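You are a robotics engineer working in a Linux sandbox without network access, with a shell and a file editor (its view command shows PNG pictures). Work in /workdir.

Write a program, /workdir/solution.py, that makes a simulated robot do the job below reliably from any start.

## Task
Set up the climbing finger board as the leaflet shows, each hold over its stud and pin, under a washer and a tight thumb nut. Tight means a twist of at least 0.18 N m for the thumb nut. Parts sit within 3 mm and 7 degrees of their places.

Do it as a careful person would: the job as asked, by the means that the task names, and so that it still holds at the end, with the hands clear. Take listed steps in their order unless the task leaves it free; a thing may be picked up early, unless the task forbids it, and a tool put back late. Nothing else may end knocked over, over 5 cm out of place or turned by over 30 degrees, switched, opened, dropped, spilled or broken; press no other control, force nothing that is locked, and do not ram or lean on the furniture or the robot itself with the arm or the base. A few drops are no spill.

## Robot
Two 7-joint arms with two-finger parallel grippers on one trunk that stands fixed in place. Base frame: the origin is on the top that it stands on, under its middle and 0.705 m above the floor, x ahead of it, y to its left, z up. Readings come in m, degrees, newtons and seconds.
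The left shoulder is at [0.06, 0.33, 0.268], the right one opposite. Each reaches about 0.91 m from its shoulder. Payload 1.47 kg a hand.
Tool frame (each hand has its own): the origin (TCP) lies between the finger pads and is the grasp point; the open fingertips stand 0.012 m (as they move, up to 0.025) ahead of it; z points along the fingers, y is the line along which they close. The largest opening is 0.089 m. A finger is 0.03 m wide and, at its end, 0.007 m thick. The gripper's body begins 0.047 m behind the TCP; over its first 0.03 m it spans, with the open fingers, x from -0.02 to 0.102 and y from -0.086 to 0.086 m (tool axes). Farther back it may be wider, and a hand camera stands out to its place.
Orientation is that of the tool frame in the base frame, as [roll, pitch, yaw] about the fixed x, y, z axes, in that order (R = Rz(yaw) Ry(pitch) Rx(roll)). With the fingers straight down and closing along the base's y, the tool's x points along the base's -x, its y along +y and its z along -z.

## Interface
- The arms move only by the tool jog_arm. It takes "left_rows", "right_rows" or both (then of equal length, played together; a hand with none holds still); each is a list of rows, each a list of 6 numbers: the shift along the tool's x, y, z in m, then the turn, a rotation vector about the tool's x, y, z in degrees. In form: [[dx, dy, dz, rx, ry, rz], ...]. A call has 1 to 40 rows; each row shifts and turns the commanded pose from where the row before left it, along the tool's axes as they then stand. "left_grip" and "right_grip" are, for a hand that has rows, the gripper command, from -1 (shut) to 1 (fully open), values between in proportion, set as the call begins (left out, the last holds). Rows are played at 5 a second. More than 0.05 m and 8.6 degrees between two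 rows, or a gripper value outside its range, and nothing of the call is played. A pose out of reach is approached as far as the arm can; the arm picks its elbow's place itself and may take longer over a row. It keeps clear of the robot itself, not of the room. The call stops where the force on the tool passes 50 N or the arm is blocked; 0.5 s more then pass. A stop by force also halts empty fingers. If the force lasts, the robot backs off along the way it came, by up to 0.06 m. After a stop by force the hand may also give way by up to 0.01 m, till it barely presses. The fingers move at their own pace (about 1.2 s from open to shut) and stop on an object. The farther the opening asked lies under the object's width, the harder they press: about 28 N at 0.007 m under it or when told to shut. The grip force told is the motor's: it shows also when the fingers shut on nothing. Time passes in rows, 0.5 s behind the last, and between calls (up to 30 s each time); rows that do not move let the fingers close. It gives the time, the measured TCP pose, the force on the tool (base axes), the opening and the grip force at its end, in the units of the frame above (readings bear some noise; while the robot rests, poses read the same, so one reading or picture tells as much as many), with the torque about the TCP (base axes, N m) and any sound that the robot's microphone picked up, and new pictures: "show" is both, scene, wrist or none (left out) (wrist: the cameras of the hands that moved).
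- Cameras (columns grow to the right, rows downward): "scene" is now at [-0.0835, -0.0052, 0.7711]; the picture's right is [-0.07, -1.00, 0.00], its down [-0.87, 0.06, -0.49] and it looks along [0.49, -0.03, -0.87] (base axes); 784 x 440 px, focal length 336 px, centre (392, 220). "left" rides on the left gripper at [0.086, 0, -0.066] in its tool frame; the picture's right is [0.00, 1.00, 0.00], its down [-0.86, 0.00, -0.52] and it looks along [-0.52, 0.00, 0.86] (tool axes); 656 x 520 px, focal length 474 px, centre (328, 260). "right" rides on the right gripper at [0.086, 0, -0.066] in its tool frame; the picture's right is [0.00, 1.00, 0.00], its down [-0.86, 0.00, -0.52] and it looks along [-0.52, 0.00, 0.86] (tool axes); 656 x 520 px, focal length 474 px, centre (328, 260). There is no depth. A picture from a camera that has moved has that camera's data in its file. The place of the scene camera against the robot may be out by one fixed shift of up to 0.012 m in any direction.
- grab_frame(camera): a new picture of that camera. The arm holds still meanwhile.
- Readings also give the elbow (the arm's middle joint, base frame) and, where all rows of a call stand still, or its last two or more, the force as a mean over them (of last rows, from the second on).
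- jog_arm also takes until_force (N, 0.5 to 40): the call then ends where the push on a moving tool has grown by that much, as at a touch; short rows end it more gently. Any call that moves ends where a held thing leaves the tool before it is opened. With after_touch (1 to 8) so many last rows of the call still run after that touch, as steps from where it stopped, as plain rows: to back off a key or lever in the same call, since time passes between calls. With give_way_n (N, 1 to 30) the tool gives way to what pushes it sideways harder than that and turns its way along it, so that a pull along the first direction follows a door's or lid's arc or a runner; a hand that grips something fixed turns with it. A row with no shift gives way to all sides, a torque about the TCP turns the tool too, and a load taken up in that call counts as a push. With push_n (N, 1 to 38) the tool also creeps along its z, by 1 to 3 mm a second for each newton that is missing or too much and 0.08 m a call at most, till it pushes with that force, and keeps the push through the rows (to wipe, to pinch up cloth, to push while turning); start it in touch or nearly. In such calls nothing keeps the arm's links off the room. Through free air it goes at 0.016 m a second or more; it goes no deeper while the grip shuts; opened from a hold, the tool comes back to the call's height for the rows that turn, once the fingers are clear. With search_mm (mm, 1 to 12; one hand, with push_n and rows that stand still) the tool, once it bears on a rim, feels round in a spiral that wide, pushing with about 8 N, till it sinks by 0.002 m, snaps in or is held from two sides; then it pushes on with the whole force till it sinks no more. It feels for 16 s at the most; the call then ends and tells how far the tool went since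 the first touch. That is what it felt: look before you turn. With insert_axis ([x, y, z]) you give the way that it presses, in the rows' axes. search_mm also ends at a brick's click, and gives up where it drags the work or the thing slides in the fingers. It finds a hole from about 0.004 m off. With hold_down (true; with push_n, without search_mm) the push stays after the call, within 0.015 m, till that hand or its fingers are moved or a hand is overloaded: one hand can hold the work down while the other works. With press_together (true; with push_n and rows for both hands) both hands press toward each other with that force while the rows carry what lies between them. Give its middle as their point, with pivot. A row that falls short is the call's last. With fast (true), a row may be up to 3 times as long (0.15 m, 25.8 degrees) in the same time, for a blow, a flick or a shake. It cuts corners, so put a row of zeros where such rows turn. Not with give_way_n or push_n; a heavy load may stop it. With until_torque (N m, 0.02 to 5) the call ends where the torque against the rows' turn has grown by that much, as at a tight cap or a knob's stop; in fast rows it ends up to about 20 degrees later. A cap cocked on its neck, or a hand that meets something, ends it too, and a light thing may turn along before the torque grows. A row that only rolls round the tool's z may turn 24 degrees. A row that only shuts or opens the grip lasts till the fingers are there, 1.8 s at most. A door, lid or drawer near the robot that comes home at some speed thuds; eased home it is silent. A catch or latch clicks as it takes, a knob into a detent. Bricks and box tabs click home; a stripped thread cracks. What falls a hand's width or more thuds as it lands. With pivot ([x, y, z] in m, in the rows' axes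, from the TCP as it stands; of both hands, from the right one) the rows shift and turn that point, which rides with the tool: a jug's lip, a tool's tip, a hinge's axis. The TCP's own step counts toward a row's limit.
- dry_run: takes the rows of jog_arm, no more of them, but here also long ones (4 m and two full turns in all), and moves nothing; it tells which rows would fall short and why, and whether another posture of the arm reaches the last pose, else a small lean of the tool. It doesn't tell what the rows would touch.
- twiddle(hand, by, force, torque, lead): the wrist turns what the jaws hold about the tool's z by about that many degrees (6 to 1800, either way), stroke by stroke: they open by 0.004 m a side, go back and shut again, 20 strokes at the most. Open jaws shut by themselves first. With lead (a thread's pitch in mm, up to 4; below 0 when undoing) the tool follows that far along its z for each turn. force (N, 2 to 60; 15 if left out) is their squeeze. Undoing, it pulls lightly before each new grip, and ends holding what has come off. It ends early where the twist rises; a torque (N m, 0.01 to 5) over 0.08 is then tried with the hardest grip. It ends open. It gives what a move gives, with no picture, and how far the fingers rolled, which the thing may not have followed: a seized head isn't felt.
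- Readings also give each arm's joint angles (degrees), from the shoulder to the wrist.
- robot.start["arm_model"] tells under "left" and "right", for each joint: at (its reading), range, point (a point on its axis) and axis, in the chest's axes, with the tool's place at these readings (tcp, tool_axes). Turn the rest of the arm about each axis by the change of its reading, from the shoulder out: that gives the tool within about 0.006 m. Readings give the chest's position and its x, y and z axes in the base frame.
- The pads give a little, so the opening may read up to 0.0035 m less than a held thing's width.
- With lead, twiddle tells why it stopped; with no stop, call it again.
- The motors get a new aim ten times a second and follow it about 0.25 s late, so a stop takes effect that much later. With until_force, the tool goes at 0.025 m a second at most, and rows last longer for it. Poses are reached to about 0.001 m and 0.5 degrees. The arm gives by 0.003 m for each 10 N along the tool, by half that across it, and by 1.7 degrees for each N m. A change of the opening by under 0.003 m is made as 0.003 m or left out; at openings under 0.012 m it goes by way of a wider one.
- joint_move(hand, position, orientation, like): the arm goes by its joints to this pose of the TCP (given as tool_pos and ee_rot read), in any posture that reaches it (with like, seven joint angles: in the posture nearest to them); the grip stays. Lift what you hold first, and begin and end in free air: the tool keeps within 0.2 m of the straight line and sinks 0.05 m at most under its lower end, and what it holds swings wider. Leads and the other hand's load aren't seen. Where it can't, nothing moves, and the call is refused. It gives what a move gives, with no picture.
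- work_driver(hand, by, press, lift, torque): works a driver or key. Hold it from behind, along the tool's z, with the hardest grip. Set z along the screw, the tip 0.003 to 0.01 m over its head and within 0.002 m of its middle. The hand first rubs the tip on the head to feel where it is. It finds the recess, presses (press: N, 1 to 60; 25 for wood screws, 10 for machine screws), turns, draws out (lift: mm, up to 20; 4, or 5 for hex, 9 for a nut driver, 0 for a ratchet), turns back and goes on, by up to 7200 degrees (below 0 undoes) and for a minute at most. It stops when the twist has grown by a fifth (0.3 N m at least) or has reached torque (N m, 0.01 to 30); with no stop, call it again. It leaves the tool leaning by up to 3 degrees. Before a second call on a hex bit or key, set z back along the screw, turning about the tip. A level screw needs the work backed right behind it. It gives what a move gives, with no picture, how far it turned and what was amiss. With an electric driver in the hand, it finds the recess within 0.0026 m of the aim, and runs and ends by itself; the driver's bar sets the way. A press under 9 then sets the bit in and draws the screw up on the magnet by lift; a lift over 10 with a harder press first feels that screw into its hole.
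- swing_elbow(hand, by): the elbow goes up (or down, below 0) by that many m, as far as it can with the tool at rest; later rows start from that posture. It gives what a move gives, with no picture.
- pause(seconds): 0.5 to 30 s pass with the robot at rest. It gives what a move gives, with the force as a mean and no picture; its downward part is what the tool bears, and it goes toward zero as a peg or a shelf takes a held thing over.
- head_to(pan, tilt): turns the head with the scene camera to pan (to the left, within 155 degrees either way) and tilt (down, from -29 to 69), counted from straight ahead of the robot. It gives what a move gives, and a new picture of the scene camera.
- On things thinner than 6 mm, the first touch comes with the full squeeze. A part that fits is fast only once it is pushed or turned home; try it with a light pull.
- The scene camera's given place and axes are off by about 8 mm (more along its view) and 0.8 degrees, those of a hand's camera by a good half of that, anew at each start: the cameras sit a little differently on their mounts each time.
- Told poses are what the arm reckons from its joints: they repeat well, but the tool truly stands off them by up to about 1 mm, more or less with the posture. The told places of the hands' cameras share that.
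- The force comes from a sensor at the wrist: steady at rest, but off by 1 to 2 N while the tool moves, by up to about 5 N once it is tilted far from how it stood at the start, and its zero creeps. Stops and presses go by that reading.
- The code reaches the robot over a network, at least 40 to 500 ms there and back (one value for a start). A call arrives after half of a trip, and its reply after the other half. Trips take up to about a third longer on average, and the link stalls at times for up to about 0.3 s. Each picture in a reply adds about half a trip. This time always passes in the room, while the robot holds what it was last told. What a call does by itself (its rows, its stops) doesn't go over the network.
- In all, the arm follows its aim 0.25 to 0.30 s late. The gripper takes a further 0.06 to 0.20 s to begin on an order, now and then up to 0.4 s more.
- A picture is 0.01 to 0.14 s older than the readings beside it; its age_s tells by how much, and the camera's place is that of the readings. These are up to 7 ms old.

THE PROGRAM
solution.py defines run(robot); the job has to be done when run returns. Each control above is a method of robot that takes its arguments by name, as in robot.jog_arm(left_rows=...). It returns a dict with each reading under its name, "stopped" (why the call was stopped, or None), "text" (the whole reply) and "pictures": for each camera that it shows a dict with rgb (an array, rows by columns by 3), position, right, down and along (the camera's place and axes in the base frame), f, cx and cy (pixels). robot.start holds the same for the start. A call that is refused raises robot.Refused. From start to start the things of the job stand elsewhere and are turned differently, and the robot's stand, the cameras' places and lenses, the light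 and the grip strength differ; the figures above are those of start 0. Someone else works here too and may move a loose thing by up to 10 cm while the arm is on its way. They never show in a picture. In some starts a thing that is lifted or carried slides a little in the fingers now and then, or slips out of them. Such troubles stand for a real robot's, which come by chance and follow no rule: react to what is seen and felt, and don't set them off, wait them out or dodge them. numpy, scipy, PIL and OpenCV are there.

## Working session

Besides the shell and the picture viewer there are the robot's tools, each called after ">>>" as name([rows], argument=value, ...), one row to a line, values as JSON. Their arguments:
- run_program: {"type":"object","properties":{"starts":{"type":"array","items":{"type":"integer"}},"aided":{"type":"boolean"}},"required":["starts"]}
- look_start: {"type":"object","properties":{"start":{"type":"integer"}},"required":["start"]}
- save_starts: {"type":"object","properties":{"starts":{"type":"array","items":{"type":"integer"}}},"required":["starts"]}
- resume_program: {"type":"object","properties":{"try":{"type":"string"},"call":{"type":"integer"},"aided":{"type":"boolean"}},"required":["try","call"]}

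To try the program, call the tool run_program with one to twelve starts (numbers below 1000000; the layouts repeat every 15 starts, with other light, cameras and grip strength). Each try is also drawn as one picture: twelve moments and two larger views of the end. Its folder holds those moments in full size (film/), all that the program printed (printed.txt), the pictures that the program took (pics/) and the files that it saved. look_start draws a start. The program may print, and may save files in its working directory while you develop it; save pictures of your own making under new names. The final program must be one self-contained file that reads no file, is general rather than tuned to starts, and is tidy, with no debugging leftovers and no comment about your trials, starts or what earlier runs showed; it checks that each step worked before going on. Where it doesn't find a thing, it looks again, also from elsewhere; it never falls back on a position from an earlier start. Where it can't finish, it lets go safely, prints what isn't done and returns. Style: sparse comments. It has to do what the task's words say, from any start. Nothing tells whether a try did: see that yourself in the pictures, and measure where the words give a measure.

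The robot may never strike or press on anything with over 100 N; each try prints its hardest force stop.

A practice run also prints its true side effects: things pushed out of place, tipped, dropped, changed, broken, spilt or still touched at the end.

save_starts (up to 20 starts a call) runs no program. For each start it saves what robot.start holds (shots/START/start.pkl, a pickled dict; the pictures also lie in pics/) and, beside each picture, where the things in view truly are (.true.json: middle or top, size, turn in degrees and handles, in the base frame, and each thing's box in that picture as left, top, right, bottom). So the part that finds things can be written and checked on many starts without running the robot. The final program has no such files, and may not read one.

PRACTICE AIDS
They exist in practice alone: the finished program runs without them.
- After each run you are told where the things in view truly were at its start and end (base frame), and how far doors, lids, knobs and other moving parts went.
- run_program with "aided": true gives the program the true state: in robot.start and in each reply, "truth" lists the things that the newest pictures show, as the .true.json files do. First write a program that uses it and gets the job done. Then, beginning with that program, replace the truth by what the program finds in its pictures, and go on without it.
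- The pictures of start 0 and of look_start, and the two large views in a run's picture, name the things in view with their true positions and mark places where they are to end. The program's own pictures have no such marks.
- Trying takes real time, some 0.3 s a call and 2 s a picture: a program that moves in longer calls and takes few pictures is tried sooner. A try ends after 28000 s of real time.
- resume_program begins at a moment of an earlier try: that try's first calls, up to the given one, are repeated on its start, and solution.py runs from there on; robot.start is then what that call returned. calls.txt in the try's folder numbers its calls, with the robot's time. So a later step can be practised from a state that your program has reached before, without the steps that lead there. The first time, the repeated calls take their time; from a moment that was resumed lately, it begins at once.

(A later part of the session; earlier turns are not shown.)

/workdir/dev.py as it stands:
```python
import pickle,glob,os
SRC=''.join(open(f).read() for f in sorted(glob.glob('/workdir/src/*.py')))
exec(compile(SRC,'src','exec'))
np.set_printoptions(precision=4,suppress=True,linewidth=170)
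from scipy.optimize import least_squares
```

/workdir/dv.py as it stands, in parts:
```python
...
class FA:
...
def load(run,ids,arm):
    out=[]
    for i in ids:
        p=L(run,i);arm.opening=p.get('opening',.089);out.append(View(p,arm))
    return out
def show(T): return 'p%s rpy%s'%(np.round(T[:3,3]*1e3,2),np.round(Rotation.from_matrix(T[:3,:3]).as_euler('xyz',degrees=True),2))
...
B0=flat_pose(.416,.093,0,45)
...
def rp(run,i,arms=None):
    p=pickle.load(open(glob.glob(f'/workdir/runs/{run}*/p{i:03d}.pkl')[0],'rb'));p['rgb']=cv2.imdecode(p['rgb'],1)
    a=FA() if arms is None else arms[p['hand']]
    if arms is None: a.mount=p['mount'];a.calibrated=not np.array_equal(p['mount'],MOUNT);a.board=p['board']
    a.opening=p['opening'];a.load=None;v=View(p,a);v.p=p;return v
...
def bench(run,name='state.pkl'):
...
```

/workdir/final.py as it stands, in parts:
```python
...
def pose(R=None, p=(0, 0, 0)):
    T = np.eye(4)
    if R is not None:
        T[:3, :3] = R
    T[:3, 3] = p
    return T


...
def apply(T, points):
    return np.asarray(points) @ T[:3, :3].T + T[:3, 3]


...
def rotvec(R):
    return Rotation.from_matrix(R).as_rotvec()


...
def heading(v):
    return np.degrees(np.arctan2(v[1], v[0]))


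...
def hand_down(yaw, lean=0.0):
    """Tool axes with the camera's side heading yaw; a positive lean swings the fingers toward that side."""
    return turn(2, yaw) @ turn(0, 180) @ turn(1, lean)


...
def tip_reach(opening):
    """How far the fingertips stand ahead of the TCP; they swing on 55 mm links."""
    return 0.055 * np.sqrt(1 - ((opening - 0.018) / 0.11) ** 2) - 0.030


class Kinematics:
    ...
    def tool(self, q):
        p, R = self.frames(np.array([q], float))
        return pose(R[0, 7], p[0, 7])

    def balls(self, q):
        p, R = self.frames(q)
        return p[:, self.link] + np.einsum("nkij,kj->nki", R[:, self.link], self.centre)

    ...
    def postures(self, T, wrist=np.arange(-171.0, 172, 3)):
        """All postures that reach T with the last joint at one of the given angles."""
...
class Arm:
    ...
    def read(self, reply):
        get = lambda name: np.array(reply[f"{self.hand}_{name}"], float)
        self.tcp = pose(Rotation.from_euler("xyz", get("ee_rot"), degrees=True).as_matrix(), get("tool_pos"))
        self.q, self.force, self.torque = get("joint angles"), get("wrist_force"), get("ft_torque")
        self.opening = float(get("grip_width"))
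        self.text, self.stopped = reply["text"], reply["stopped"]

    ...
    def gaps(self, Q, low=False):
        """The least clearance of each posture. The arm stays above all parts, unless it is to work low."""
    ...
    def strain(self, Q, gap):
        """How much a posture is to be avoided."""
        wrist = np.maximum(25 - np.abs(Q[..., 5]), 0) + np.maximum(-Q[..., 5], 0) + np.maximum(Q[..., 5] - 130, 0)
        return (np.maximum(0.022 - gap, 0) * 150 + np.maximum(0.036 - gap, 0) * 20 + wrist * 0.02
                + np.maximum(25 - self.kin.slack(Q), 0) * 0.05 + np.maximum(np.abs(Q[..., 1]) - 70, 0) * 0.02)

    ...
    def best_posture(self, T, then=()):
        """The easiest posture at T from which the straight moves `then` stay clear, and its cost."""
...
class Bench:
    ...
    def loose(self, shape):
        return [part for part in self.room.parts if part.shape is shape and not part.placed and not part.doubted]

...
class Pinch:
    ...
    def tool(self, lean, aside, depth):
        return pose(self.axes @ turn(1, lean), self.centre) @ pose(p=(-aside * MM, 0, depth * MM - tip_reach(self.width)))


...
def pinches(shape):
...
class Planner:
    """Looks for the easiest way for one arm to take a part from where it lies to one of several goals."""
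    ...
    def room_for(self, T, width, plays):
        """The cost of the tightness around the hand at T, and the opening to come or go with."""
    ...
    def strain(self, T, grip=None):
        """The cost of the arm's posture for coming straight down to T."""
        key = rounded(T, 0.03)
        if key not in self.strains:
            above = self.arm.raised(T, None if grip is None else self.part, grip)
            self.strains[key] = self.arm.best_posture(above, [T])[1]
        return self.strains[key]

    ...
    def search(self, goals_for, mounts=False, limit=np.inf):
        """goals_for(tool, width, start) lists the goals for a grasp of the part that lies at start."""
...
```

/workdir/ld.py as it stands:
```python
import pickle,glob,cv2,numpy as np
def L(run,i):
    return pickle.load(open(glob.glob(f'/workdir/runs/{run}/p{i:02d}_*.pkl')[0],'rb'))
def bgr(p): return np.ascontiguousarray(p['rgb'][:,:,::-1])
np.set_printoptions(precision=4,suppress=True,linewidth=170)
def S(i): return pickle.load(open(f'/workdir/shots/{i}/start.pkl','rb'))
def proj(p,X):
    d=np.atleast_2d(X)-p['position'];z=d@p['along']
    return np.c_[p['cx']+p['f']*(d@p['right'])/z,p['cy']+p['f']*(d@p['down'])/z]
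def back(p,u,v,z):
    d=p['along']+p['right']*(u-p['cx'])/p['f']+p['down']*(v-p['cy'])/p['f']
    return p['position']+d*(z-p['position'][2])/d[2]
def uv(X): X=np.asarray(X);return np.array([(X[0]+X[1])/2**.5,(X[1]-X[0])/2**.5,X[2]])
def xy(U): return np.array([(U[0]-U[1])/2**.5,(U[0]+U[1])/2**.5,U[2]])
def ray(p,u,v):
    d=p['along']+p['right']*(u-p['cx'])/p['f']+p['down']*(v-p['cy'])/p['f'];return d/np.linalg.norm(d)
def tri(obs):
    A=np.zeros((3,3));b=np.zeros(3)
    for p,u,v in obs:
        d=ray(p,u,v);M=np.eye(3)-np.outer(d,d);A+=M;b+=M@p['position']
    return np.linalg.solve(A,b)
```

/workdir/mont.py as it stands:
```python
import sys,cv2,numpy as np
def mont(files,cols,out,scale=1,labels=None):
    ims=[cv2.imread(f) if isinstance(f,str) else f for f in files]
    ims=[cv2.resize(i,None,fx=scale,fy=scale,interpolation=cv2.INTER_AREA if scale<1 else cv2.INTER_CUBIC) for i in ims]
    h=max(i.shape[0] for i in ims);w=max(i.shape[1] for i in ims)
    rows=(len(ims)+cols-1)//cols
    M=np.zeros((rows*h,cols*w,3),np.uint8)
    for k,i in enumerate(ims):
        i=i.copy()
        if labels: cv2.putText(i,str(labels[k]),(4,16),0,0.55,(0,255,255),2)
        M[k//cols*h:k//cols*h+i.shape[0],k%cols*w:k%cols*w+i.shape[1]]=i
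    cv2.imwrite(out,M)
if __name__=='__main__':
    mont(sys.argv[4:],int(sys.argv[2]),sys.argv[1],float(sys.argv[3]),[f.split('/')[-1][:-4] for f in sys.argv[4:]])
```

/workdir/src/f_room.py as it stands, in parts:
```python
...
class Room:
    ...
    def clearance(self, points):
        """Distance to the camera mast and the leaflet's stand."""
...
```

```bash
cd /workdir && cat > t2.py <<'E'
from dv import *
for s in (17,18,20,21):
    out=[]
    for i in range(30,130):
        v=rp(f'016_start{s}',i)
        if v.p['load']:
            D=inv(v.p['tcp'])@v.tool
            out.append('%s%s %s %s'%(v.p['hand'][0],v.p['load'][:3],np.round(D[:3,3]*1e3,1),np.round(np.degrees(rotvec(D[:3,:3])),1)))
    print(s,' | '.join(out[:24]))
E
python t2.py
```

```text
17 rpal [0.3 0.3 0. ] [-0.1  0.  -0. ] | rpal [0.4 0.2 0.2] [-0.1  0.  -0. ] | rpal [0.5 0.8 0.6] [-0.1  0.1 -0.1] | rred [-0.6  0.3  0.6] [-0.1 -0.1 -0. ] | rblu [-0.1 -0.8  0. ] [ 0.1 -0.  -0. ] | ryel [-0.2 -0.2  0.2] [ 0.1 -0.1 -0. ] | rgre [ 0.7 -0.1  0.3] [0.1 0.1 0. ] | lwas [ 0.6 -1.6 -0.2] [ 0.1  0.1 -0. ] | lwas [ 0.3 -1.8  0.2] [ 0.1  0.1 -0. ] | lwas [ 0.7 -1.4 -0.2] [0.  0.1 0. ] | lwas [ 1.1 -1.3  0.3] [-0.   0.1  0. ] | lwas [ 0.5 -1.6 -0. ] [0.  0.1 0. ] | lwas [ 1.2 -1.5 -0.3] [0.1 0.1 0. ] | lwas [ 0.4 -1.4  0.6] [ 0.1  0.1 -0. ] | lwas [-0.1 -1.5 -0.2] [0.1 0.1 0. ] | rwas [-0.4 -0.4  0.3] [ 0.1 -0.1  0. ] | lthu [ 1.8 -0.2 -0.6] [-0.   0.2  0. ] | lthu [-0.6 -1.3 -0.5] [ 0.2  0.  -0. ] | lthu [-0.7 -1.2 -0.2] [0.1 0.1 0. ] | lthu [-0.8 -1.2 -0.3] [0.1 0.1 0. ] | lthu [-0.7 -1.1 -0.2] [-0. -0.  0.] | lthu [-0.8 -1.2 -0.2] [ 0.1  0.1 -0. ] | lthu [-0.4 -1.8 -0.4] [0.1 0.1 0. ] | lthu [-0.8 -1.   0.2] [ 0.   0.1 -0. ]
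18 rpal [0.7 0.3 0. ] [-0.1  0.1 -0. ] | rred [ 0.5 -0.2  0.5] [ 0.1  0.1 -0. ] | rblu [-0.1 -0.1  0.1] [ 0.1 -0.  -0. ] | ryel [-0.4  0.6  0.3] [-0.  -0.1 -0.1] | rgre [ 0.5 -0.1 -0.1] [-0.  0. -0.] | lwas [0.  0.9 0.6] [-0.1 -0.1 -0. ] | lwas [-0.2  1.   0.8] [-0.1 -0.1 -0. ] | lwas [0.2 1.  0.9] [-0.1 -0.  -0. ] | lwas [-1.1  0.3  0.3] [ 0.1 -0.   0. ] | lthu [-1.3  0.3  1. ] [ 0.  -0.1  0. ] | lthu [-0.1  1.4  0.8] [-0.  -0.1 -0. ] | lthu [-0.1  0.7  0.7] [ 0.  -0.1 -0.1] | lthu [0.2 0.8 0.8] [-0.  -0.1 -0. ] | lthu [-0.2  0.8  0.6] [-0.1 -0.1 -0. ] | lthu [-0.1  0.9  0.9] [-0.  -0.1 -0. ] | rthu [ 0.3 -0.3  0.3] [0.1 0.  0. ] | rthu [ 0.1 -0.3  0.1] [ 0. -0. -0.] | rthu [ 0.2 -0.1  0.5] [0.1 0.  0. ] | rthu [ 0.1 -0.3  0.3] [ 0.   0.1 -0. ] | rthu [ 0.1 -0.6  0.3] [0. 0. 0.] | rthu [ 0.3 -0.2 -0.1] [ 0.   0.  -0.1] | lthu [-0.4  1.   0.7] [-0.  -0.1 -0.1] | lthu [0.4 0.3 0.9] [-0. -0. -0.]Traceback (most recent call last):
  File "/workdir/t2.py", line 5, in <module>
    v=rp(f'016_start{s}',i)
  File "/workdir/dv.py", line 47, in rp
    p=pickle.load(open(glob.glob(f'/workdir/runs/{run}*/p{i:03d}.pkl')[0],'rb'));p['rgb']=cv2.imdecode(p['rgb'],1)
                       ~~~~~~~~~~~~~~~~~~~~~~~~~~~~~~~~~~~~~~~~~~~~~~~^^^
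IndexError: list index out of range
```

```bash
cd /workdir && cat > t2.py <<'E'
from dv import *
K={h:Kinematics(h,S(4)) for h in('left','right')}
for s in (17,18):
    for i in list(range(8,100,4)):
        try: v=rp(f'016_start{s}',i)
        except: continue
        p=v.p;F=K[p['hand']].tool(p['q']);T=p['tcp']
        w=lambda A,B:'%s %s'%(np.round((A[:3,3]-B[:3,3])*1e3,1),np.round(np.degrees(rotvec(A[:3,:3]@B[:3,:3].T)),2))
        print(s,i,p['hand'][0],np.round(T[:3,3],2),'cam-tcp',w(v.tool,T),'| fk-tcp',w(F,T),'| age',p.get('age_s'))
print(p.keys())
E
python t2.py; cat runs/016_start17/calls.txt | sed -n 300,306p | cut -c1-400
```

```text
17 8 r [0.52 0.04 0.16] cam-tcp [ 0.3 -0.4 -0.5] [-0.14 -0.18 -0.03] | fk-tcp [-0.1  0.1 -0.4] [ 0.01  0.04 -0.03] | age 0.099
17 12 r [ 0.06 -0.06  0.28] cam-tcp [ 0.5 -0.4 -0.5] [-0.03 -0.06  0.13] | fk-tcp [ 0.1 -0.   0.1] [0.   0.   0.02] | age 0.083
17 16 l [0.46 0.04 0.16] cam-tcp [ 1.1  0.5 -0.6] [-0.09 -0.07 -0.04] | fk-tcp [-0.4 -0.1 -0.3] [-0.04  0.08 -0.06] | age 0.111
17 20 l [0.52 0.04 0.16] cam-tcp [0.9 0.6 0.2] [-0.01 -0.06 -0.01] | fk-tcp [-0.   0.1 -0.1] [ 0.04  0.07 -0.02] | age 0.08
17 24 l [0.7  0.31 0.28] cam-tcp [1.1 0.4 0.3] [-0.11 -0.2  -0.03] | fk-tcp [ 0.1  0.4 -0.3] [0.04 0.06 0.1 ] | age 0.086
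17 28 r [0.36 0.15 0.07] cam-tcp [ 0.9 -0.1 -0.2] [-0.1  -0.1   0.01] | fk-tcp [ 0.4  0.1 -0.2] [-0.05  0.   -0.  ] | age 0.079
17 32 r [ 0.07 -0.16  0.12] cam-tcp [ 0.4 -0.3 -0.3] [-0.14 -0.02 -0.1 ] | fk-tcp [-0.2  0.2 -0.1] [ 0.04 -0.02  0.11] | age 0.105
17 36 r [0.4  0.11 0.07] cam-tcp [ 0.9 -0.2 -0.6] [-0.02 -0.15  0.06] | fk-tcp [ 0.   0.2 -0.5] [0.03 0.   0.03] | age 0.108
17 40 r [ 0.26 -0.1   0.06] cam-tcp [ 0.1 -0.2 -0.2] [ 0.03 -0.08 -0.01] | fk-tcp [ 0.5  0.1 -0. ] [ 0.02 -0.06 -0.01] | age 0.106
17 44 r [ 0.24 -0.32  0.12] cam-tcp [ 0.5 -0.3 -0.1] [-0.22  0.07 -0.01] | fk-tcp [-0.3 -0.3 -0. ] [-0.06  0.04 -0.08] | age 0.11
17 48 r [0.45 0.21 0.12] cam-tcp [ 0.4 -0.4 -0.3] [-0.07 -0.09  0.  ] | fk-tcp [ 0.4 -0.4 -0.1] [-0.04  0.05 -0.02] | age 0.103
17 52 r [ 0.38 -0.02  0.08] cam-tcp [ 0.4 -0.1 -0.6] [-0.09 -0.1  -0.06] | fk-tcp [ 0.   0.1 -0.3] [-0.06 -0.04 -0.03] | age 0.109
17 56 r [0.53 0.13 0.09] cam-tcp [ 0.6 -0.4 -0.3] [-0.05 -0.15 -0.05] | fk-tcp [ 0.1 -0.2  0. ] [-0.01  0.02 -0.07] | age 0.109
17 60 l [0.69 0.15 0.05] cam-tcp [ 1.   0.7 -0.2] [ 0.01 -0.14  0.05] | fk-tcp [0.2 0.3 0.6] [ 0.03 -0.03  0.09] | age 0.104
17 64 l [0.72 0.19 0.12] cam-tcp [1.3 0.6 0.1] [ 0.   -0.09  0.05] | fk-tcp [-0.1  0.2 -0.5] [0.12 0.05 0.06] | age 0.092
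17 68 l [0.46 0.21 0.12] cam-tcp [1.4 0.5 0.1] [ 0.04 -0.08  0.04] | fk-tcp [-0.  -0.4  0.4] [0.02 0.03 0.04] | age 0.096
17 72 l [ 0.38 -0.02  0.11] cam-tcp [1.4 0.6 0.1] [ 0.   -0.09  0.01] | fk-tcp [-0.4  0.  -0.3] [ 0.08  0.06 -0.05] | age 0.099
17 76 l [0.53 0.14 0.09] cam-tcp [1.6 0.6 0.3] [-0.04 -0.07 -0.04] | fk-tcp [-0.  -0.  -0.1] [-0.05  0.1   0.  ] | age 0.083
17 80 l [ 0.25 -0.06  0.05] cam-tcp [1.4 0.6 0.1] [-0.07 -0.1  -0.  ] | fk-tcp [-0.4  0.2 -0.6] [ 0.01  0.07 -0.08] | age 0.086
17 84 r [ 0.25 -0.07  0.12] cam-tcp [ 0.4 -0.5  0.1] [ 0.03 -0.04 -0.03] | fk-tcp [ 0.3 -0.4 -0. ] [-0.06  0.05 -0.11] | age 0.084
17 88 r [0.53 0.14 0.12] cam-tcp [ 0.4 -0.3  0. ] [-0.02 -0.07 -0.01] | fk-tcp [ 0.6 -0.5 -0.1] [-0.02  0.   -0.01] | age 0.09
17 92 l [0.3  0.05 0.12] cam-tcp [ 1.4  1.1 -0. ] [-0.04 -0.07  0.  ] | fk-tcp [-0.3 -0.2 -0.1] [-0.01  0.05  0.01] | age 0.1
17 96 l [0.71 0.28 0.12] cam-tcp [1.2 0.9 0.3] [-0.04 -0.12 -0.01] | fk-tcp [-0.1 -0.4  0.4] [ 0.01  0.03 -0.06] | age 0.103
18 8 r [0.51 0.04 0.16] cam-tcp [-0.8  0.3  0.1] [0.01 0.06 0.02] | fk-tcp [ 0.2 -0.7  0.2] [-0.03  0.   -0.01] | age 0.031
18 12 r [ 0.08 -0.07  0.29] cam-tcp [-0.3  0.2 -0.1] [-0.06  0.13  0.02] | fk-tcp [0.2 0.2 0.1] [-0.04 -0.06 -0.08] | age 0.022
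18 16 l [0.48 0.06 0.16] cam-tcp [-1.3 -0.1 -1.3] [-0.05  0.06  0.06] | fk-tcp [ 0.   0.3 -0.2] [-0.05  0.03  0.  ] | age 0.037
18 20 l [0.51 0.04 0.16] cam-tcp [-1.1 -0.2 -0.6] [0.04 0.11 0.09] | fk-tcp [0.2 0.6 0.2] [0.03 0.04 0.07] | age 0.021
18 24 l [0.71 0.26 0.27] cam-tcp [-0.7 -0.3 -0.6] [-0.01  0.08  0.01] | fk-tcp [0.3 0.8 0.1] [-0.05  0.    0.04] | age 0.033
18 28 r [0.36 0.15 0.07] cam-tcp [-0.4  0.  -0.3] [0.01 0.06 0.07] | fk-tcp [ 0.3 -0.7 -0.9] [-0.09  0.06 -0.04] | age 0.023
18 32 r [ 0.07 -0.1   0.05] cam-tcp [-0.6  0.  -0.4] [0.06 0.03 0.06] | fk-tcp [ 0.1 -0.3 -0.2] [ 0.   -0.08  0.02] | age 0.05
18 36 r [ 0.26 -0.11  0.12] cam-tcp [-0.2  0.1 -0.3] [0.05 0.08 0.08] | fk-tcp [0.4 0.1 0.1] [ 0.01  0.05 -0.01] | age 0.026
18 40 r [0.3  0.05 0.12] cam-tcp [-0.5  0.3 -0.2] [0.05 0.04 0.12] | fk-tcp [-0.3  0.3  0.3] [ 0.07 -0.06  0.12] | age 0.03
18 44 r [0.45 0.21 0.08] cam-tcp [-0.7  0.1 -0.6] [-0.01  0.09  0.05] | fk-tcp [ 0.5 -0.1 -0. ] [ 0.03 -0.   -0.01] | age 0.043
18 48 r [ 0.38 -0.02  0.09] cam-tcp [-0.7 -0.2 -0.3] [0.07 0.07 0.06] | fk-tcp [-0.3 -0.  -0.1] [0.04 0.04 0.07] | age 0.021
18 52 r [ 0.42 -0.2   0.07] cam-tcp [-0.3 -0.1 -0.4] [-0.03  0.06  0.01] | fk-tcp [ 0.2  0.4 -0.1] [ 0.02  0.04 -0.01] | age 0.048
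18 56 l [0.68 0.15 0.12] cam-tcp [-1.  -0.3 -0.6] [-0.01  0.04  0.04] | fk-tcp [ 0.3 -0.1  0.3] [-0.1  -0.09  0.01] | age 0.038
18 60 l [0.3  0.05 0.12] cam-tcp [-0.7 -0.4 -0.8] [-0.01  0.09  0.02] | fk-tcp [ 0.4  0.2 -0.3] [0.01 0.02 0.  ] | age 0.042
18 64 l [0.46 0.21 0.11] cam-tcp [-0.7 -0.2 -0.7] [0.02 0.01 0.05] | fk-tcp [-0.4 -0.3 -0.2] [-0.02  0.01 -0.04] | age 0.029
18 68 l [ 0.38 -0.03  0.09] cam-tcp [-0.7 -0.8 -0.8] [-0.02  0.09  0.  ] | fk-tcp [0.5 0.3 0. ] [0.02 0.02 0.01] | age 0.027
18 72 l [0.8  0.27 0.05] cam-tcp [-0.6 -0.6 -1. ] [0.05 0.07 0.05] | fk-tcp [ 0.3 -0.5  0.3] [-0.01 -0.05 -0.06] | age 0.044
18 76 l [0.56 0.35 0.12] cam-tcp [-1.1  0.1 -1.3] [0.15 0.1  0.21] | fk-tcp [ 0.5  0.6 -0. ] [ 0.06 -0.07  0.06] | age 0.023
18 80 l [0.3  0.05 0.12] cam-tcp [-1.  -1.1 -0.9] [0.03 0.04 0.01] | fk-tcp [-0.2  0.  -0.2] [-0.05  0.03 -0.03] | age 0.021
18 84 l [0.58 0.25 0.06] cam-tcp [-0.9  0.  -0.3] [-0.02  0.05  0.05] | fk-tcp [0.1 0.3 0.3] [-0.01 -0.01  0.04] | age 0.034
18 88 l [0.46 0.21 0.1 ] cam-tcp [-0.8 -0.3 -0.7] [ 0.05  0.09 -0.  ] | fk-tcp [0.3 0.2 0.2] [ 0.05  0.01 -0.05] | age 0.028
18 92 r [ 0.32 -0.15  0.17] cam-tcp [-0.4  0.1 -0.1] [ 0.01 -0.    0.01] | fk-tcp [ 0.3 -0.1  0.4] [ 0.09 -0.03 -0.05] | age 0.048
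18 96 r [0.46 0.21 0.1 ] cam-tcp [-0.3  0.1 -0.1] [-0.01  0.04  0.02] | fk-tcp [-0.6  0.7  0.2] [0.03 0.01 0.03] | age 0.027
dict_keys(['position', 'right', 'down', 'along', 'f', 'cx', 'cy', 'age_s', 'rgb', 'opening', 'hand', 'mount', 'board', 'q', 'tcp', 'truth', 'load', 'grip', 'parts'])
300 535.4 s jog_arm
301 535.6 s grab_frame
302 537.4 s jog_arm
303 541.2 s jog_arm
304 544.9 s jog_arm
305 545.1 s grab_frame
306 546.5 s jog_arm
```

```bash
cd /workdir && cat > t2.py <<'E'
from dv import *
import json
for s in range(15,25):
    run=f'016_start{s}';ps={}
    for i in range(0,24):
        p=pickle.load(open(f'runs/{run}/p{i:03d}.pkl','rb'))
        if p['board'] is None: ps.setdefault(p['hand'],[]).append(i)
    line=f'{s}'
    for h,ids in ps.items():
        for mode in (0,1):
            a=FA();V=[rp(run,i,{h:a}) for i in ids[-6:]]
            if mode:
                for v in V: v.tool=v.p['tcp']
            f=fit(BOARD,B0,V,(8,8,.7,.03,.03,2),reaches=(22,16,10,6,4,2.5,2,2),calibrate=True)
            a.calibrated=True
            g=fit(BOARD,f.pose,V,(8,8,5,.03,.03,2),reaches=(2,2),calibrate=True)
            one=np.array([fit(BOARD,g.pose,[v],(3,3,.01,.01,.01,1),reaches=(3,2,2)).pose[:2,3]-g.pose[:2,3] for v in V])*1e3
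            line+=f' | {h[0]}{mode} {np.round(g.pose[:3,3]*1e3,1)} {heading(g.pose[:,0]):.2f} s{f.score:.2f} r{np.sqrt((one**2).mean()):.2f}'
    print(line,flush=True)
E
python t2.py; ls shots/4 2>/dev/null | head; grep -l "grab_frame" runs/00*/printed.txt | head -3
```

```text
15 | r0 [415.7  94.1  -0. ] 44.97 s0.92 r0.17 | r1 [415.8  94.    0.4] 44.80 s0.93 r0.13 | l0 [415.6  93.6   1. ] 45.07 s0.91 r0.24 | l1 [416.4  93.8   0.8] 44.97 s0.91 r0.27
16 | r0 [415.6  92.    0. ] 45.16 s0.94 r0.18 | r1 [415.9  92.5   0.6] 44.98 s0.94 r0.15 | l0 [416.8  92.8   0.8] 45.10 s0.93 r0.10 | l1 [416.1  93.1   0.2] 44.84 s0.93 r0.12
17 | r0 [416.6  92.3   0.1] 45.00 s0.94 r0.16 | r1 [415.6  92.9  -0.5] 45.01 s0.94 r0.24 | l0 [417.3  94.2   0.2] 44.99 s0.94 r0.20 | l1 [415.7  93.4   0. ] 45.10 s0.94 r0.18
18 | r0 [415.1  93.5   0.1] 45.00 s0.91 r0.13 | r1 [415.8  93.3   0.2] 44.73 s0.91 r0.19 | l0 [414.7  93.1  -0.7] 44.78 s0.90 r0.19 | l1 [415.6  93.6  -1.1] 44.69 s0.90 r0.16
19 | r0 [415.1  92.9   0. ] 45.03 s0.92 r0.09 | r1 [415.   93.3   0.5] 45.08 s0.91 r0.32 | l0 [417.6  92.9   1.9] 44.90 s0.94 r0.09 | l1 [416.2  92.9   1.3] 45.09 s0.94 r0.21
20 | r0 [415.4  93.2   0. ] 44.95 s0.95 r0.11 | r1 [415.9  93.8   0.1] 44.78 s0.95 r0.22 | l0 [415.7  92.    0.7] 45.02 s0.93 r0.08 | l1 [415.4  93.4   0.3] 45.05 s0.93 r0.25
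21 | r0 [415.4  93.8  -0.6] 44.82 s0.89 r0.50 | r1 [414.7  93.7   0.1] 45.01 s0.92 r0.23 | l0 [415.8  93.9   0.6] 44.93 s0.92 r0.18 | l1 [415.8  93.    0.3] 44.97 s0.92 r0.12
22 | r0 [414.9  93.3   0.1] 45.05 s0.94 r0.12 | r1 [415.2  93.5  -0.2] 45.07 s0.94 r0.31 | l0 [415.6  92.4   0.3] 45.00 s0.94 r0.16 | l1 [415.3  93.7   0. ] 44.78 s0.92 r0.36
23 | r0 [416.   93.   -0.2] 44.96 s0.87 r0.09 | r1 [416.   93.5   0.9] 44.76 s0.87 r0.25 | l0 [417.1  91.7   1.6] 44.91 s0.87 r0.12 | l1 [415.5  92.5   0.6] 44.85 s0.87 r0.20
24 | r0 [415.8  93.3   0.3] 45.06 s0.90 r0.15 | r1 [415.9  93.5   0.7] 44.83 s0.90 r0.14 | l0 [417.3  93.2  -0. ] 45.01 s0.89 r0.19 | l1 [416.7  93.3  -0.3] 45.00 s0.88 r0.38
pics
start.pkl
```

```bash
cd /workdir && cat > t2.py <<'E'
from dv import *
import re
ims=[];lab=[]
for s in (16,17,20,22,23,24):
    L_=open(f'runs/016_start{s}/log.txt').read().splitlines();seen=[]
    for k,l in enumerate(L_):
        if 'PLAN washer True' in l or 'PLAN thumb nut True' in l:
            for m in L_[k+1:k+12]:
                if 'PLAN' in m: break
                if 'in hand' in m: seen.append(int(re.search(r' p(\d+)',m).group(1))-1);break
    for i in (seen[0],seen[3],seen[min(5,len(seen)-1)]):
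        v=rp(f'016_start{s}',i);ims.append(v.rgb[:,:,::-1].copy());lab.append(f'{s}:{i}')
mont(ims[:12],4,'v/a.png',.7,lab)
E
python t2.py
```

```text
(no output)
```

View /workdir/v/a.png

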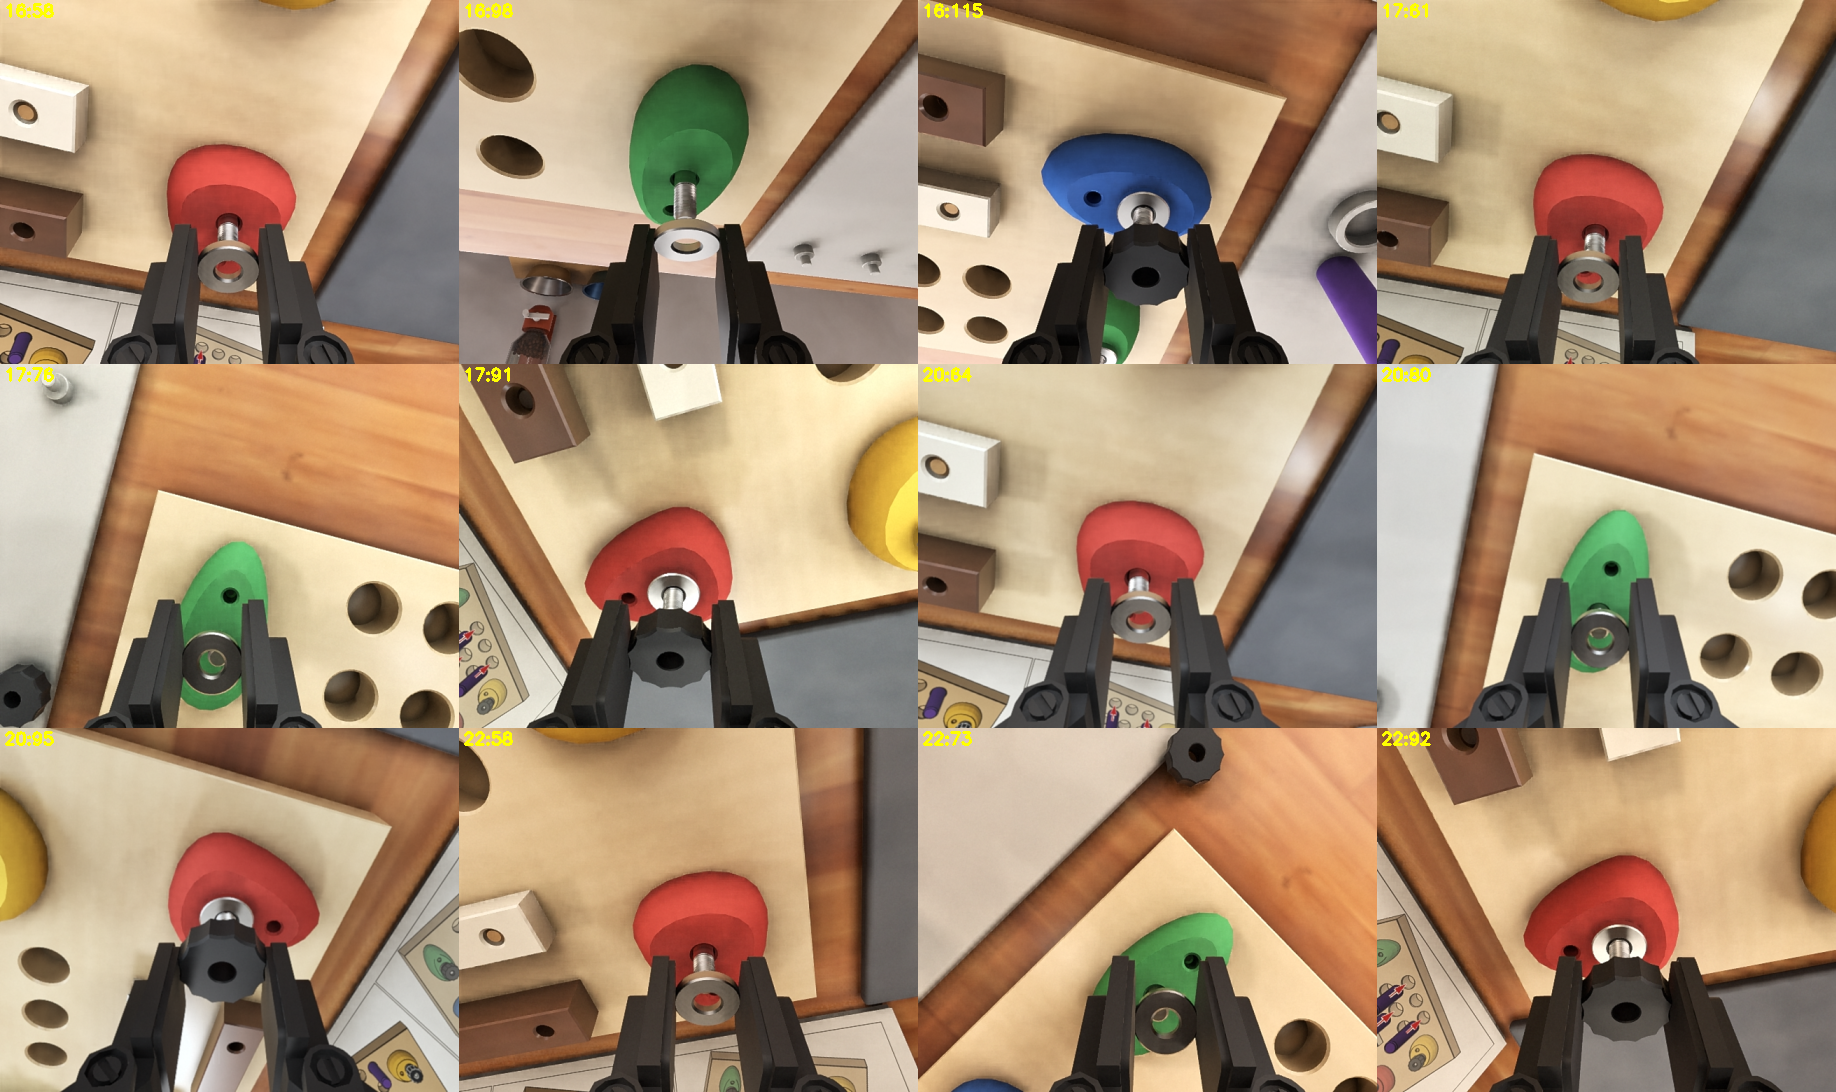

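```bash
cd /workdir && cat > t2.py <<'E'
from dv import *
import dv
dv.note=lambda *a:None
job=bench('016_start20');a=job.arms[1];r=job.room
print(show(r.leaflet),a.kin.limits.T,[show(inv(s.back)) for s in r.slabs])
print('top edge',apply(r.leaflet,[(-.213,.149,.265),(.213,.149,.265)]))
nut=job.loose(NUT)[0];P=Planner(r,a,nut)
q=job.arms[0].best_posture(pose(hand_down(0),job.arms[0].kin.shoulder+(0.36,-0.18,0.1)))[0];job.arms[0].q=q
for pinch in pinches(NUT)[:12]:
  for lean in range(-60,70,10):
    T=nut.pose@pinch.tool(lean,0,pinch.depths[0])
    Q=a.kin.postures(T,FINE_WRIST)
    if not len(Q): continue
    g=a.gaps(Q,True);sl=np.minimum(Q-a.kin.limits[:,0],a.kin.limits[:,1]-Q)[:,[0,1,2,4,5,6]].min(1)
    if g.max()<-.01: continue
    k=g.argmax();ok=sl>10
    tight=min(P.room_for(nut.pose@pinch.tool(lean,s,d),pinch.width,(14,9,5))[0] for s in(0,-5,5,10,-10) for d in pinch.depths)
    print('yaw %4.0f lean %3d'%(heading((nut.pose[:3,:3]@pinch.axes)[:,0]),lean),'gap %5.1f'%(g[k]*1e3),Q[k].round(),'| slack10 gap %.1f'%(g[ok].max(initial=-1)*1e3),'tight %.1f strain %.1f'%(tight,P.strain(T)))
E
python t2.py
```

```text
p[306.9  200.72   1.69] rpy[ 0.03  0.   44.93] [[ -18. -116. -175.   -3. -175.  -95. -175.]
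 [ 175.  118.  175.  181.  175.  178.  175.]] ['p[415.41  93.21   0.02] rpy[-0.02  0.01 44.96]', 'p[ 210.71 -147.66    0.68] rpy[ 0.01 -0.01 45.03]', 'p[656.53 296.21   0.17] rpy[ 0.32  0.13 45.04]']
top edge [[0.051  0.1557 0.2668]
 [0.3526 0.4566 0.2667]]
yaw   20 lean  50 gap  -6.4 [ 174.  -69. -157.   62.  -97.   31.   94.] | slack10 gap -31.9 tight 0.0 strain inf
yaw   20 lean  60 gap  -2.1 [ 174.  -68. -157.   65. -119.   35.  115.] | slack10 gap -32.9 tight 0.6 strain inf
yaw  140 lean -60 gap  -4.2 [ 174.  -70. -171.   59.   83.   31.   65.] | slack10 gap -31.5 tight inf strain inf
yaw  140 lean -50 gap  -1.5 [ 175.  -69. -171.   57.   60.   28.   87.] | slack10 gap -33.1 tight inf strain inf
yaw  170 lean -50 gap   7.1 [ 175.  -68. -172.   71.  -32.   -9. -161.] | slack10 gap -26.3 tight inf strain 5.9
yaw  170 lean -40 gap  -0.8 [ 172.  -67. -164.   66.  -28.    9. -171.] | slack10 gap -30.4 tight 0.0 strain inf
yaw -160 lean -60 gap  -2.1 [ 174.  -68. -157.   65. -119.   35.  -64.] | slack10 gap -32.9 tight inf strain inf
yaw -160 lean -50 gap  -6.4 [ 174.  -69. -157.   62.  -97.   31.  -86.] | slack10 gap -31.9 tight inf strain inf
yaw  -40 lean  50 gap  -1.5 [ 175.  -69. -171.   57.   60.   28.  -93.] | slack10 gap -33.1 tight 0.0 strain inf
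yaw  -40 lean  60 gap  -4.2 [ 174.  -70. -171.   59.   83.   31. -115.] | slack10 gap -31.5 tight 0.0 strain inf
yaw  -10 lean  30 gap  -8.6 [ 175.  -70. -163.   53.  -20.   28.    2.] | slack10 gap -37.4 tight 0.0 strain inf
yaw  -10 lean  40 gap  10.0 [ 175.  -67. -168.   67.  -17.    8.    2.] | slack10 gap -30.4 tight 0.0 strain 5.3
yaw  -10 lean  50 gap   7.1 [ 175.  -68. -172.   71.  -32.   -9.   19.] | slack10 gap -26.3 tight 0.0 strain 5.9
```

```bash
cd /workdir && cat > t2.py <<'E'
from dv import *
import dv
dv.note=lambda *a:None
job=bench('016_start20');a=job.arms[1];r=job.room
print('sense',a.kin.sense);a.kin.limits[0,0]=-175
nut=job.loose(NUT)[0];P=Planner(r,a,nut)
q=job.arms[0].best_posture(pose(hand_down(0),job.arms[0].kin.shoulder+(0.36,-0.18,0.1)))[0];job.arms[0].q=q
for yaw in (-20,-10,0,10):
  for lean in (30,35,40,45,50,55,60):
    T=pose(hand_down(yaw,lean),nut.pose[:3,3]+UP*.01)@pose(p=(0,0,.0065-tip_reach(.0284)))
    Q=a.kin.postures(T,FINE_WRIST)
    if not len(Q): continue
    out='yaw %d lean %d'%(yaw,lean)
    for m in (Q[:,1]>0,Q[:,1]<0):
        if not m.any(): continue
        g=a.gaps(Q[m],True);k=g.argmax();q=Q[m][k]
        c=r.clearance(a.kin.balls(q[None])[0])-a.kin.radius
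        out+=' | %5.1f %s ball %d link %d'%(g[k]*1e3,q.round(),c.argmin(),a.kin.link[c.argmin()])
    print(out)
E
python t2.py; for s in 0 1 2 3 4 5 6 7 8 9 10 11 12 13 14; do python - <<E
import json,glob
for f in glob.glob('/workdir/shots/$s/pics/*scene*.true.json'):
    d=json.load(open(f));d=d if isinstance(d,list) else d.get('things',d)
    far=[(t.get('name','')[:9],[round(x,3) for x in (t.get('middle') or t.get('top'))]) for t in d if (t.get('middle') or t.get('top'))[0]>0.78]
    print($s,far)
E
done
```

```text
sense -1.0
yaw -20 lean 30 | -39.2 [  6.  71.  -7.  50.  26.  32. -33.] ball 3 link 1 |  -1.4 [-174.  -71.  175.   50.   24.   32.  -32.] ball 8 link 1
yaw -20 lean 35 | -35.8 [  8.  68.  -7.  58.  37.  24. -43.] ball 3 link 1 |   4.1 [-173.  -68.  174.   58.   35.   24.  -42.] ball 8 link 1
yaw -20 lean 40 | -34.3 [ 11.  67. -11.  61.  56.  20. -58.] ball 3 link 1 |   6.9 [ 175.  -67. -166.   65.   10.   11.  -33.] ball 19 link 3
yaw -20 lean 45 | -33.5 [ 21.  70. -29.  62.  89.  25. -76.] ball 3 link 1 |   7.3 [ 175.  -67. -164.   68.   27.    5.  -50.] ball 19 link 3
yaw -20 lean 50 | -33.0 [ 21.  70. -28.  63. 103.  24. -89.] ball 3 link 1 |   5.9 [-171.  -67.  174.   63.   86.   13.  -91.] ball 8 link 1
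yaw -20 lean 55 | -32.6 [  22.   70.  -30.   65.  118.   26. -102.] ball 3 link 1 |   6.0 [-171.  -67.  174.   62.  105.   14. -110.] ball 8 link 1
yaw -20 lean 60 | -32.3 [  22.   70.  -30.   66.  131.   28. -114.] ball 3 link 1 |   7.2 [-172.  -66.  175.   63.  122.   18. -126.] ball 8 link 1
yaw -10 lean 30 | -37.4 [ 10.  70. -11.  53.  23.  29. -19.] ball 3 link 1 |   0.9 [-173.  -69.  174.   54.   15.   28.  -15.] ball 8 link 1
yaw -10 lean 35 | -34.4 [ 12.  68. -12.  60.  33.  20. -27.] ball 3 link 1 |   6.0 [-172.  -67.  175.   61.   21.   18.  -21.] ball 8 link 1
yaw -10 lean 40 | -33.1 [ 17.  68. -18.  63.  55.  16. -44.] ball 3 link 1 |   9.0 [ 175.  -67. -167.   67.  -18.    8.    3.] ball 19 link 3
yaw -10 lean 45 | -32.7 [ 21.  70. -24.  63.  80.  14. -62.] ball 3 link 1 |  10.2 [ 175.  -67. -169.   70.  -20.   -1.    5.] ball 19 link 3
yaw -10 lean 50 | -33.2 [ 20.  70. -21.  62.  97.  10. -80.] ball 3 link 1 |   6.9 [ 175.  -68. -172.   71.  -33.   -9.   20.] ball 19 link 3
yaw -10 lean 55 | -33.4 [  21.   70.  -23.   61.  120.   11. -101.] ball 4 link 1 |   0.2 [-174.  -70. -174.   55.  113.   -2. -119.] ball 8 link 1
yaw -10 lean 60 | -32.9 [  22.   70.  -25.   62.  140.   15. -119.] ball 3 link 1 |   1.7 [-170.  -68.  175.   57.  142.    7. -140.] ball 8 link 1
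yaw 0 lean 30 | -36.9 [ 13.  70. -15.  54.  18.  28.  -2.] ball 3 link 1 |   0.8 [-172.  -69.  174.   54.    4.   27.    4.] ball 8 link 1
yaw 0 lean 35 | -33.7 [ 16.  68. -18.  61.  27.  19.  -8.] ball 3 link 1 |   6.5 [-172.  -67.  175.   62.    2.   17.    6.] ball 8 link 1
yaw 0 lean 40 | -32.3 [ 22.  70. -25.  64.  48.  13. -22.] ball 3 link 1 |   8.9 [-172.  -66.  175.   68.   -2.    7.    9.] ball 8 link 1
yaw 0 lean 45 | -32.5 [ 22.  70. -21.  65.  57.   5. -33.] ball 3 link 1 |   9.5 [-174.  -66.  175.   71.  -18.   -1.   24.] ball 8 link 1
yaw 0 lean 50 | -33.8 [ 11.  67.  -9.  74.   3. -10.   8.] ball 3 link 1 |   5.3 [-175.  -68.  170.   65.  -59.   -6.   67.] ball 8 link 1
yaw 0 lean 55 | -35.6 [ 13.  69. -15.  75.  -5. -18.  20.] ball 3 link 1 |   0.6 [-170.  -69.  175.   74.   14.  -18.   -4.] ball 8 link 1
yaw 0 lean 60 | -37.9 [ 18.  73. -23.  75.  -6. -25.  30.] ball 3 link 1 |   0.5 [-174.  -70.  175.   52. -154.    2.  160.] ball 8 link 1
yaw 10 lean 30 | -37.6 [ 16.  72. -20.  51.  15.  30.  14.] ball 3 link 1 |  -2.0 [-171.  -70.  174.   52.   -7.   30.   23.] ball 8 link 1
yaw 10 lean 35 | -33.9 [ 20.  70. -25.  59.  21.  21.  10.] ball 3 link 1 |   4.7 [-172.  -67.  175.   60.  -15.   20.   31.] ball 8 link 1
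yaw 10 lean 40 | -32.0 [ 22.  69. -25.  65.  21.  12.  11.] ball 3 link 1 |   7.9 [-173.  -66.  175.   64.  -29.   13.   44.] ball 8 link 1
yaw 10 lean 45 | -31.5 [ 22.  69. -24.  69.  16.   3.  16.] ball 3 link 1 |   8.8 [-174.  -66.  175.   65.  -51.    8.   64.] ball 8 link 1
yaw 10 lean 50 | -31.9 [ 22.  70. -27.  73.  -4.  -5.  37.] ball 3 link 1 |   7.4 [-174.  -67.  173.   63.  -74.    6.   88.] ball 8 link 1
yaw 10 lean 55 | -35.1 [  8.  67. -10.  61. -97.   6. 113.] ball 3 link 1 |   6.4 [-174.  -67.  174.   61. -100.    8.  112.] ball 8 link 1
yaw 10 lean 60 | -34.7 [   8.   67.   -7.   61. -120.   11.  134.] ball 3 link 1 |   6.3 [-173.  -67.  175.   61. -120.   12.  133.] ball 8 link 1Traceback (most recent call last):
  File "<stdin>", line 4, in <module>
TypeError: 'NoneType' object is not subscriptable
Traceback (most recent call last):
  File "<stdin>", line 4, in <module>
TypeError: 'NoneType' object is not subscriptable
Traceback (most recent call last):
  File "<stdin>", line 4, in <module>
TypeError: 'NoneType' object is not subscriptable
Traceback (most recent call last):
  File "<stdin>", line 4, in <module>
TypeError: 'NoneType' object is not subscriptable
Traceback (most recent call last):
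  File "<stdin>", line 4, in <module>
TypeError: 'NoneType' object is not subscriptable
Traceback (most recent call last):
  File "<stdin>", line 4, in <module>
TypeError: 'NoneType' object is not subscriptable
Traceback (most recent call last):
  File "<stdin>", line 4, in <module>
TypeError: 'NoneType' object is not subscriptable
Traceback (most recent call last):
  File "<stdin>", line 4, in <module>
TypeError: 'NoneType' object is not subscriptable
Traceback (most recent call last):
  File "<stdin>", line 4, in <module>
TypeError: 'NoneType' object is not subscriptable
Traceback (most recent call last):
  File "<stdin>", line 4, in <module>
TypeError: 'NoneType' object is not subscriptable
Traceback (most recent call last):
  File "<stdin>", line 4, in <module>
TypeError: 'NoneType' object is not subscriptable
Traceback (most recent call last):
  File "<stdin>", line 4, in <module>
TypeError: 'NoneType' object is not subscriptable
Traceback (most recent call last):
  File "<stdin>", line 4, in <module>
TypeError: 'NoneType' object is not subscriptable
Traceback (most recent call last):
  File "<stdin>", line 4, in <module>
TypeError: 'NoneType' object is not subscriptable
Traceback (most recent call last):
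  File "<stdin>", line 4, in <module>
TypeError: 'NoneType' object is not subscriptable
```

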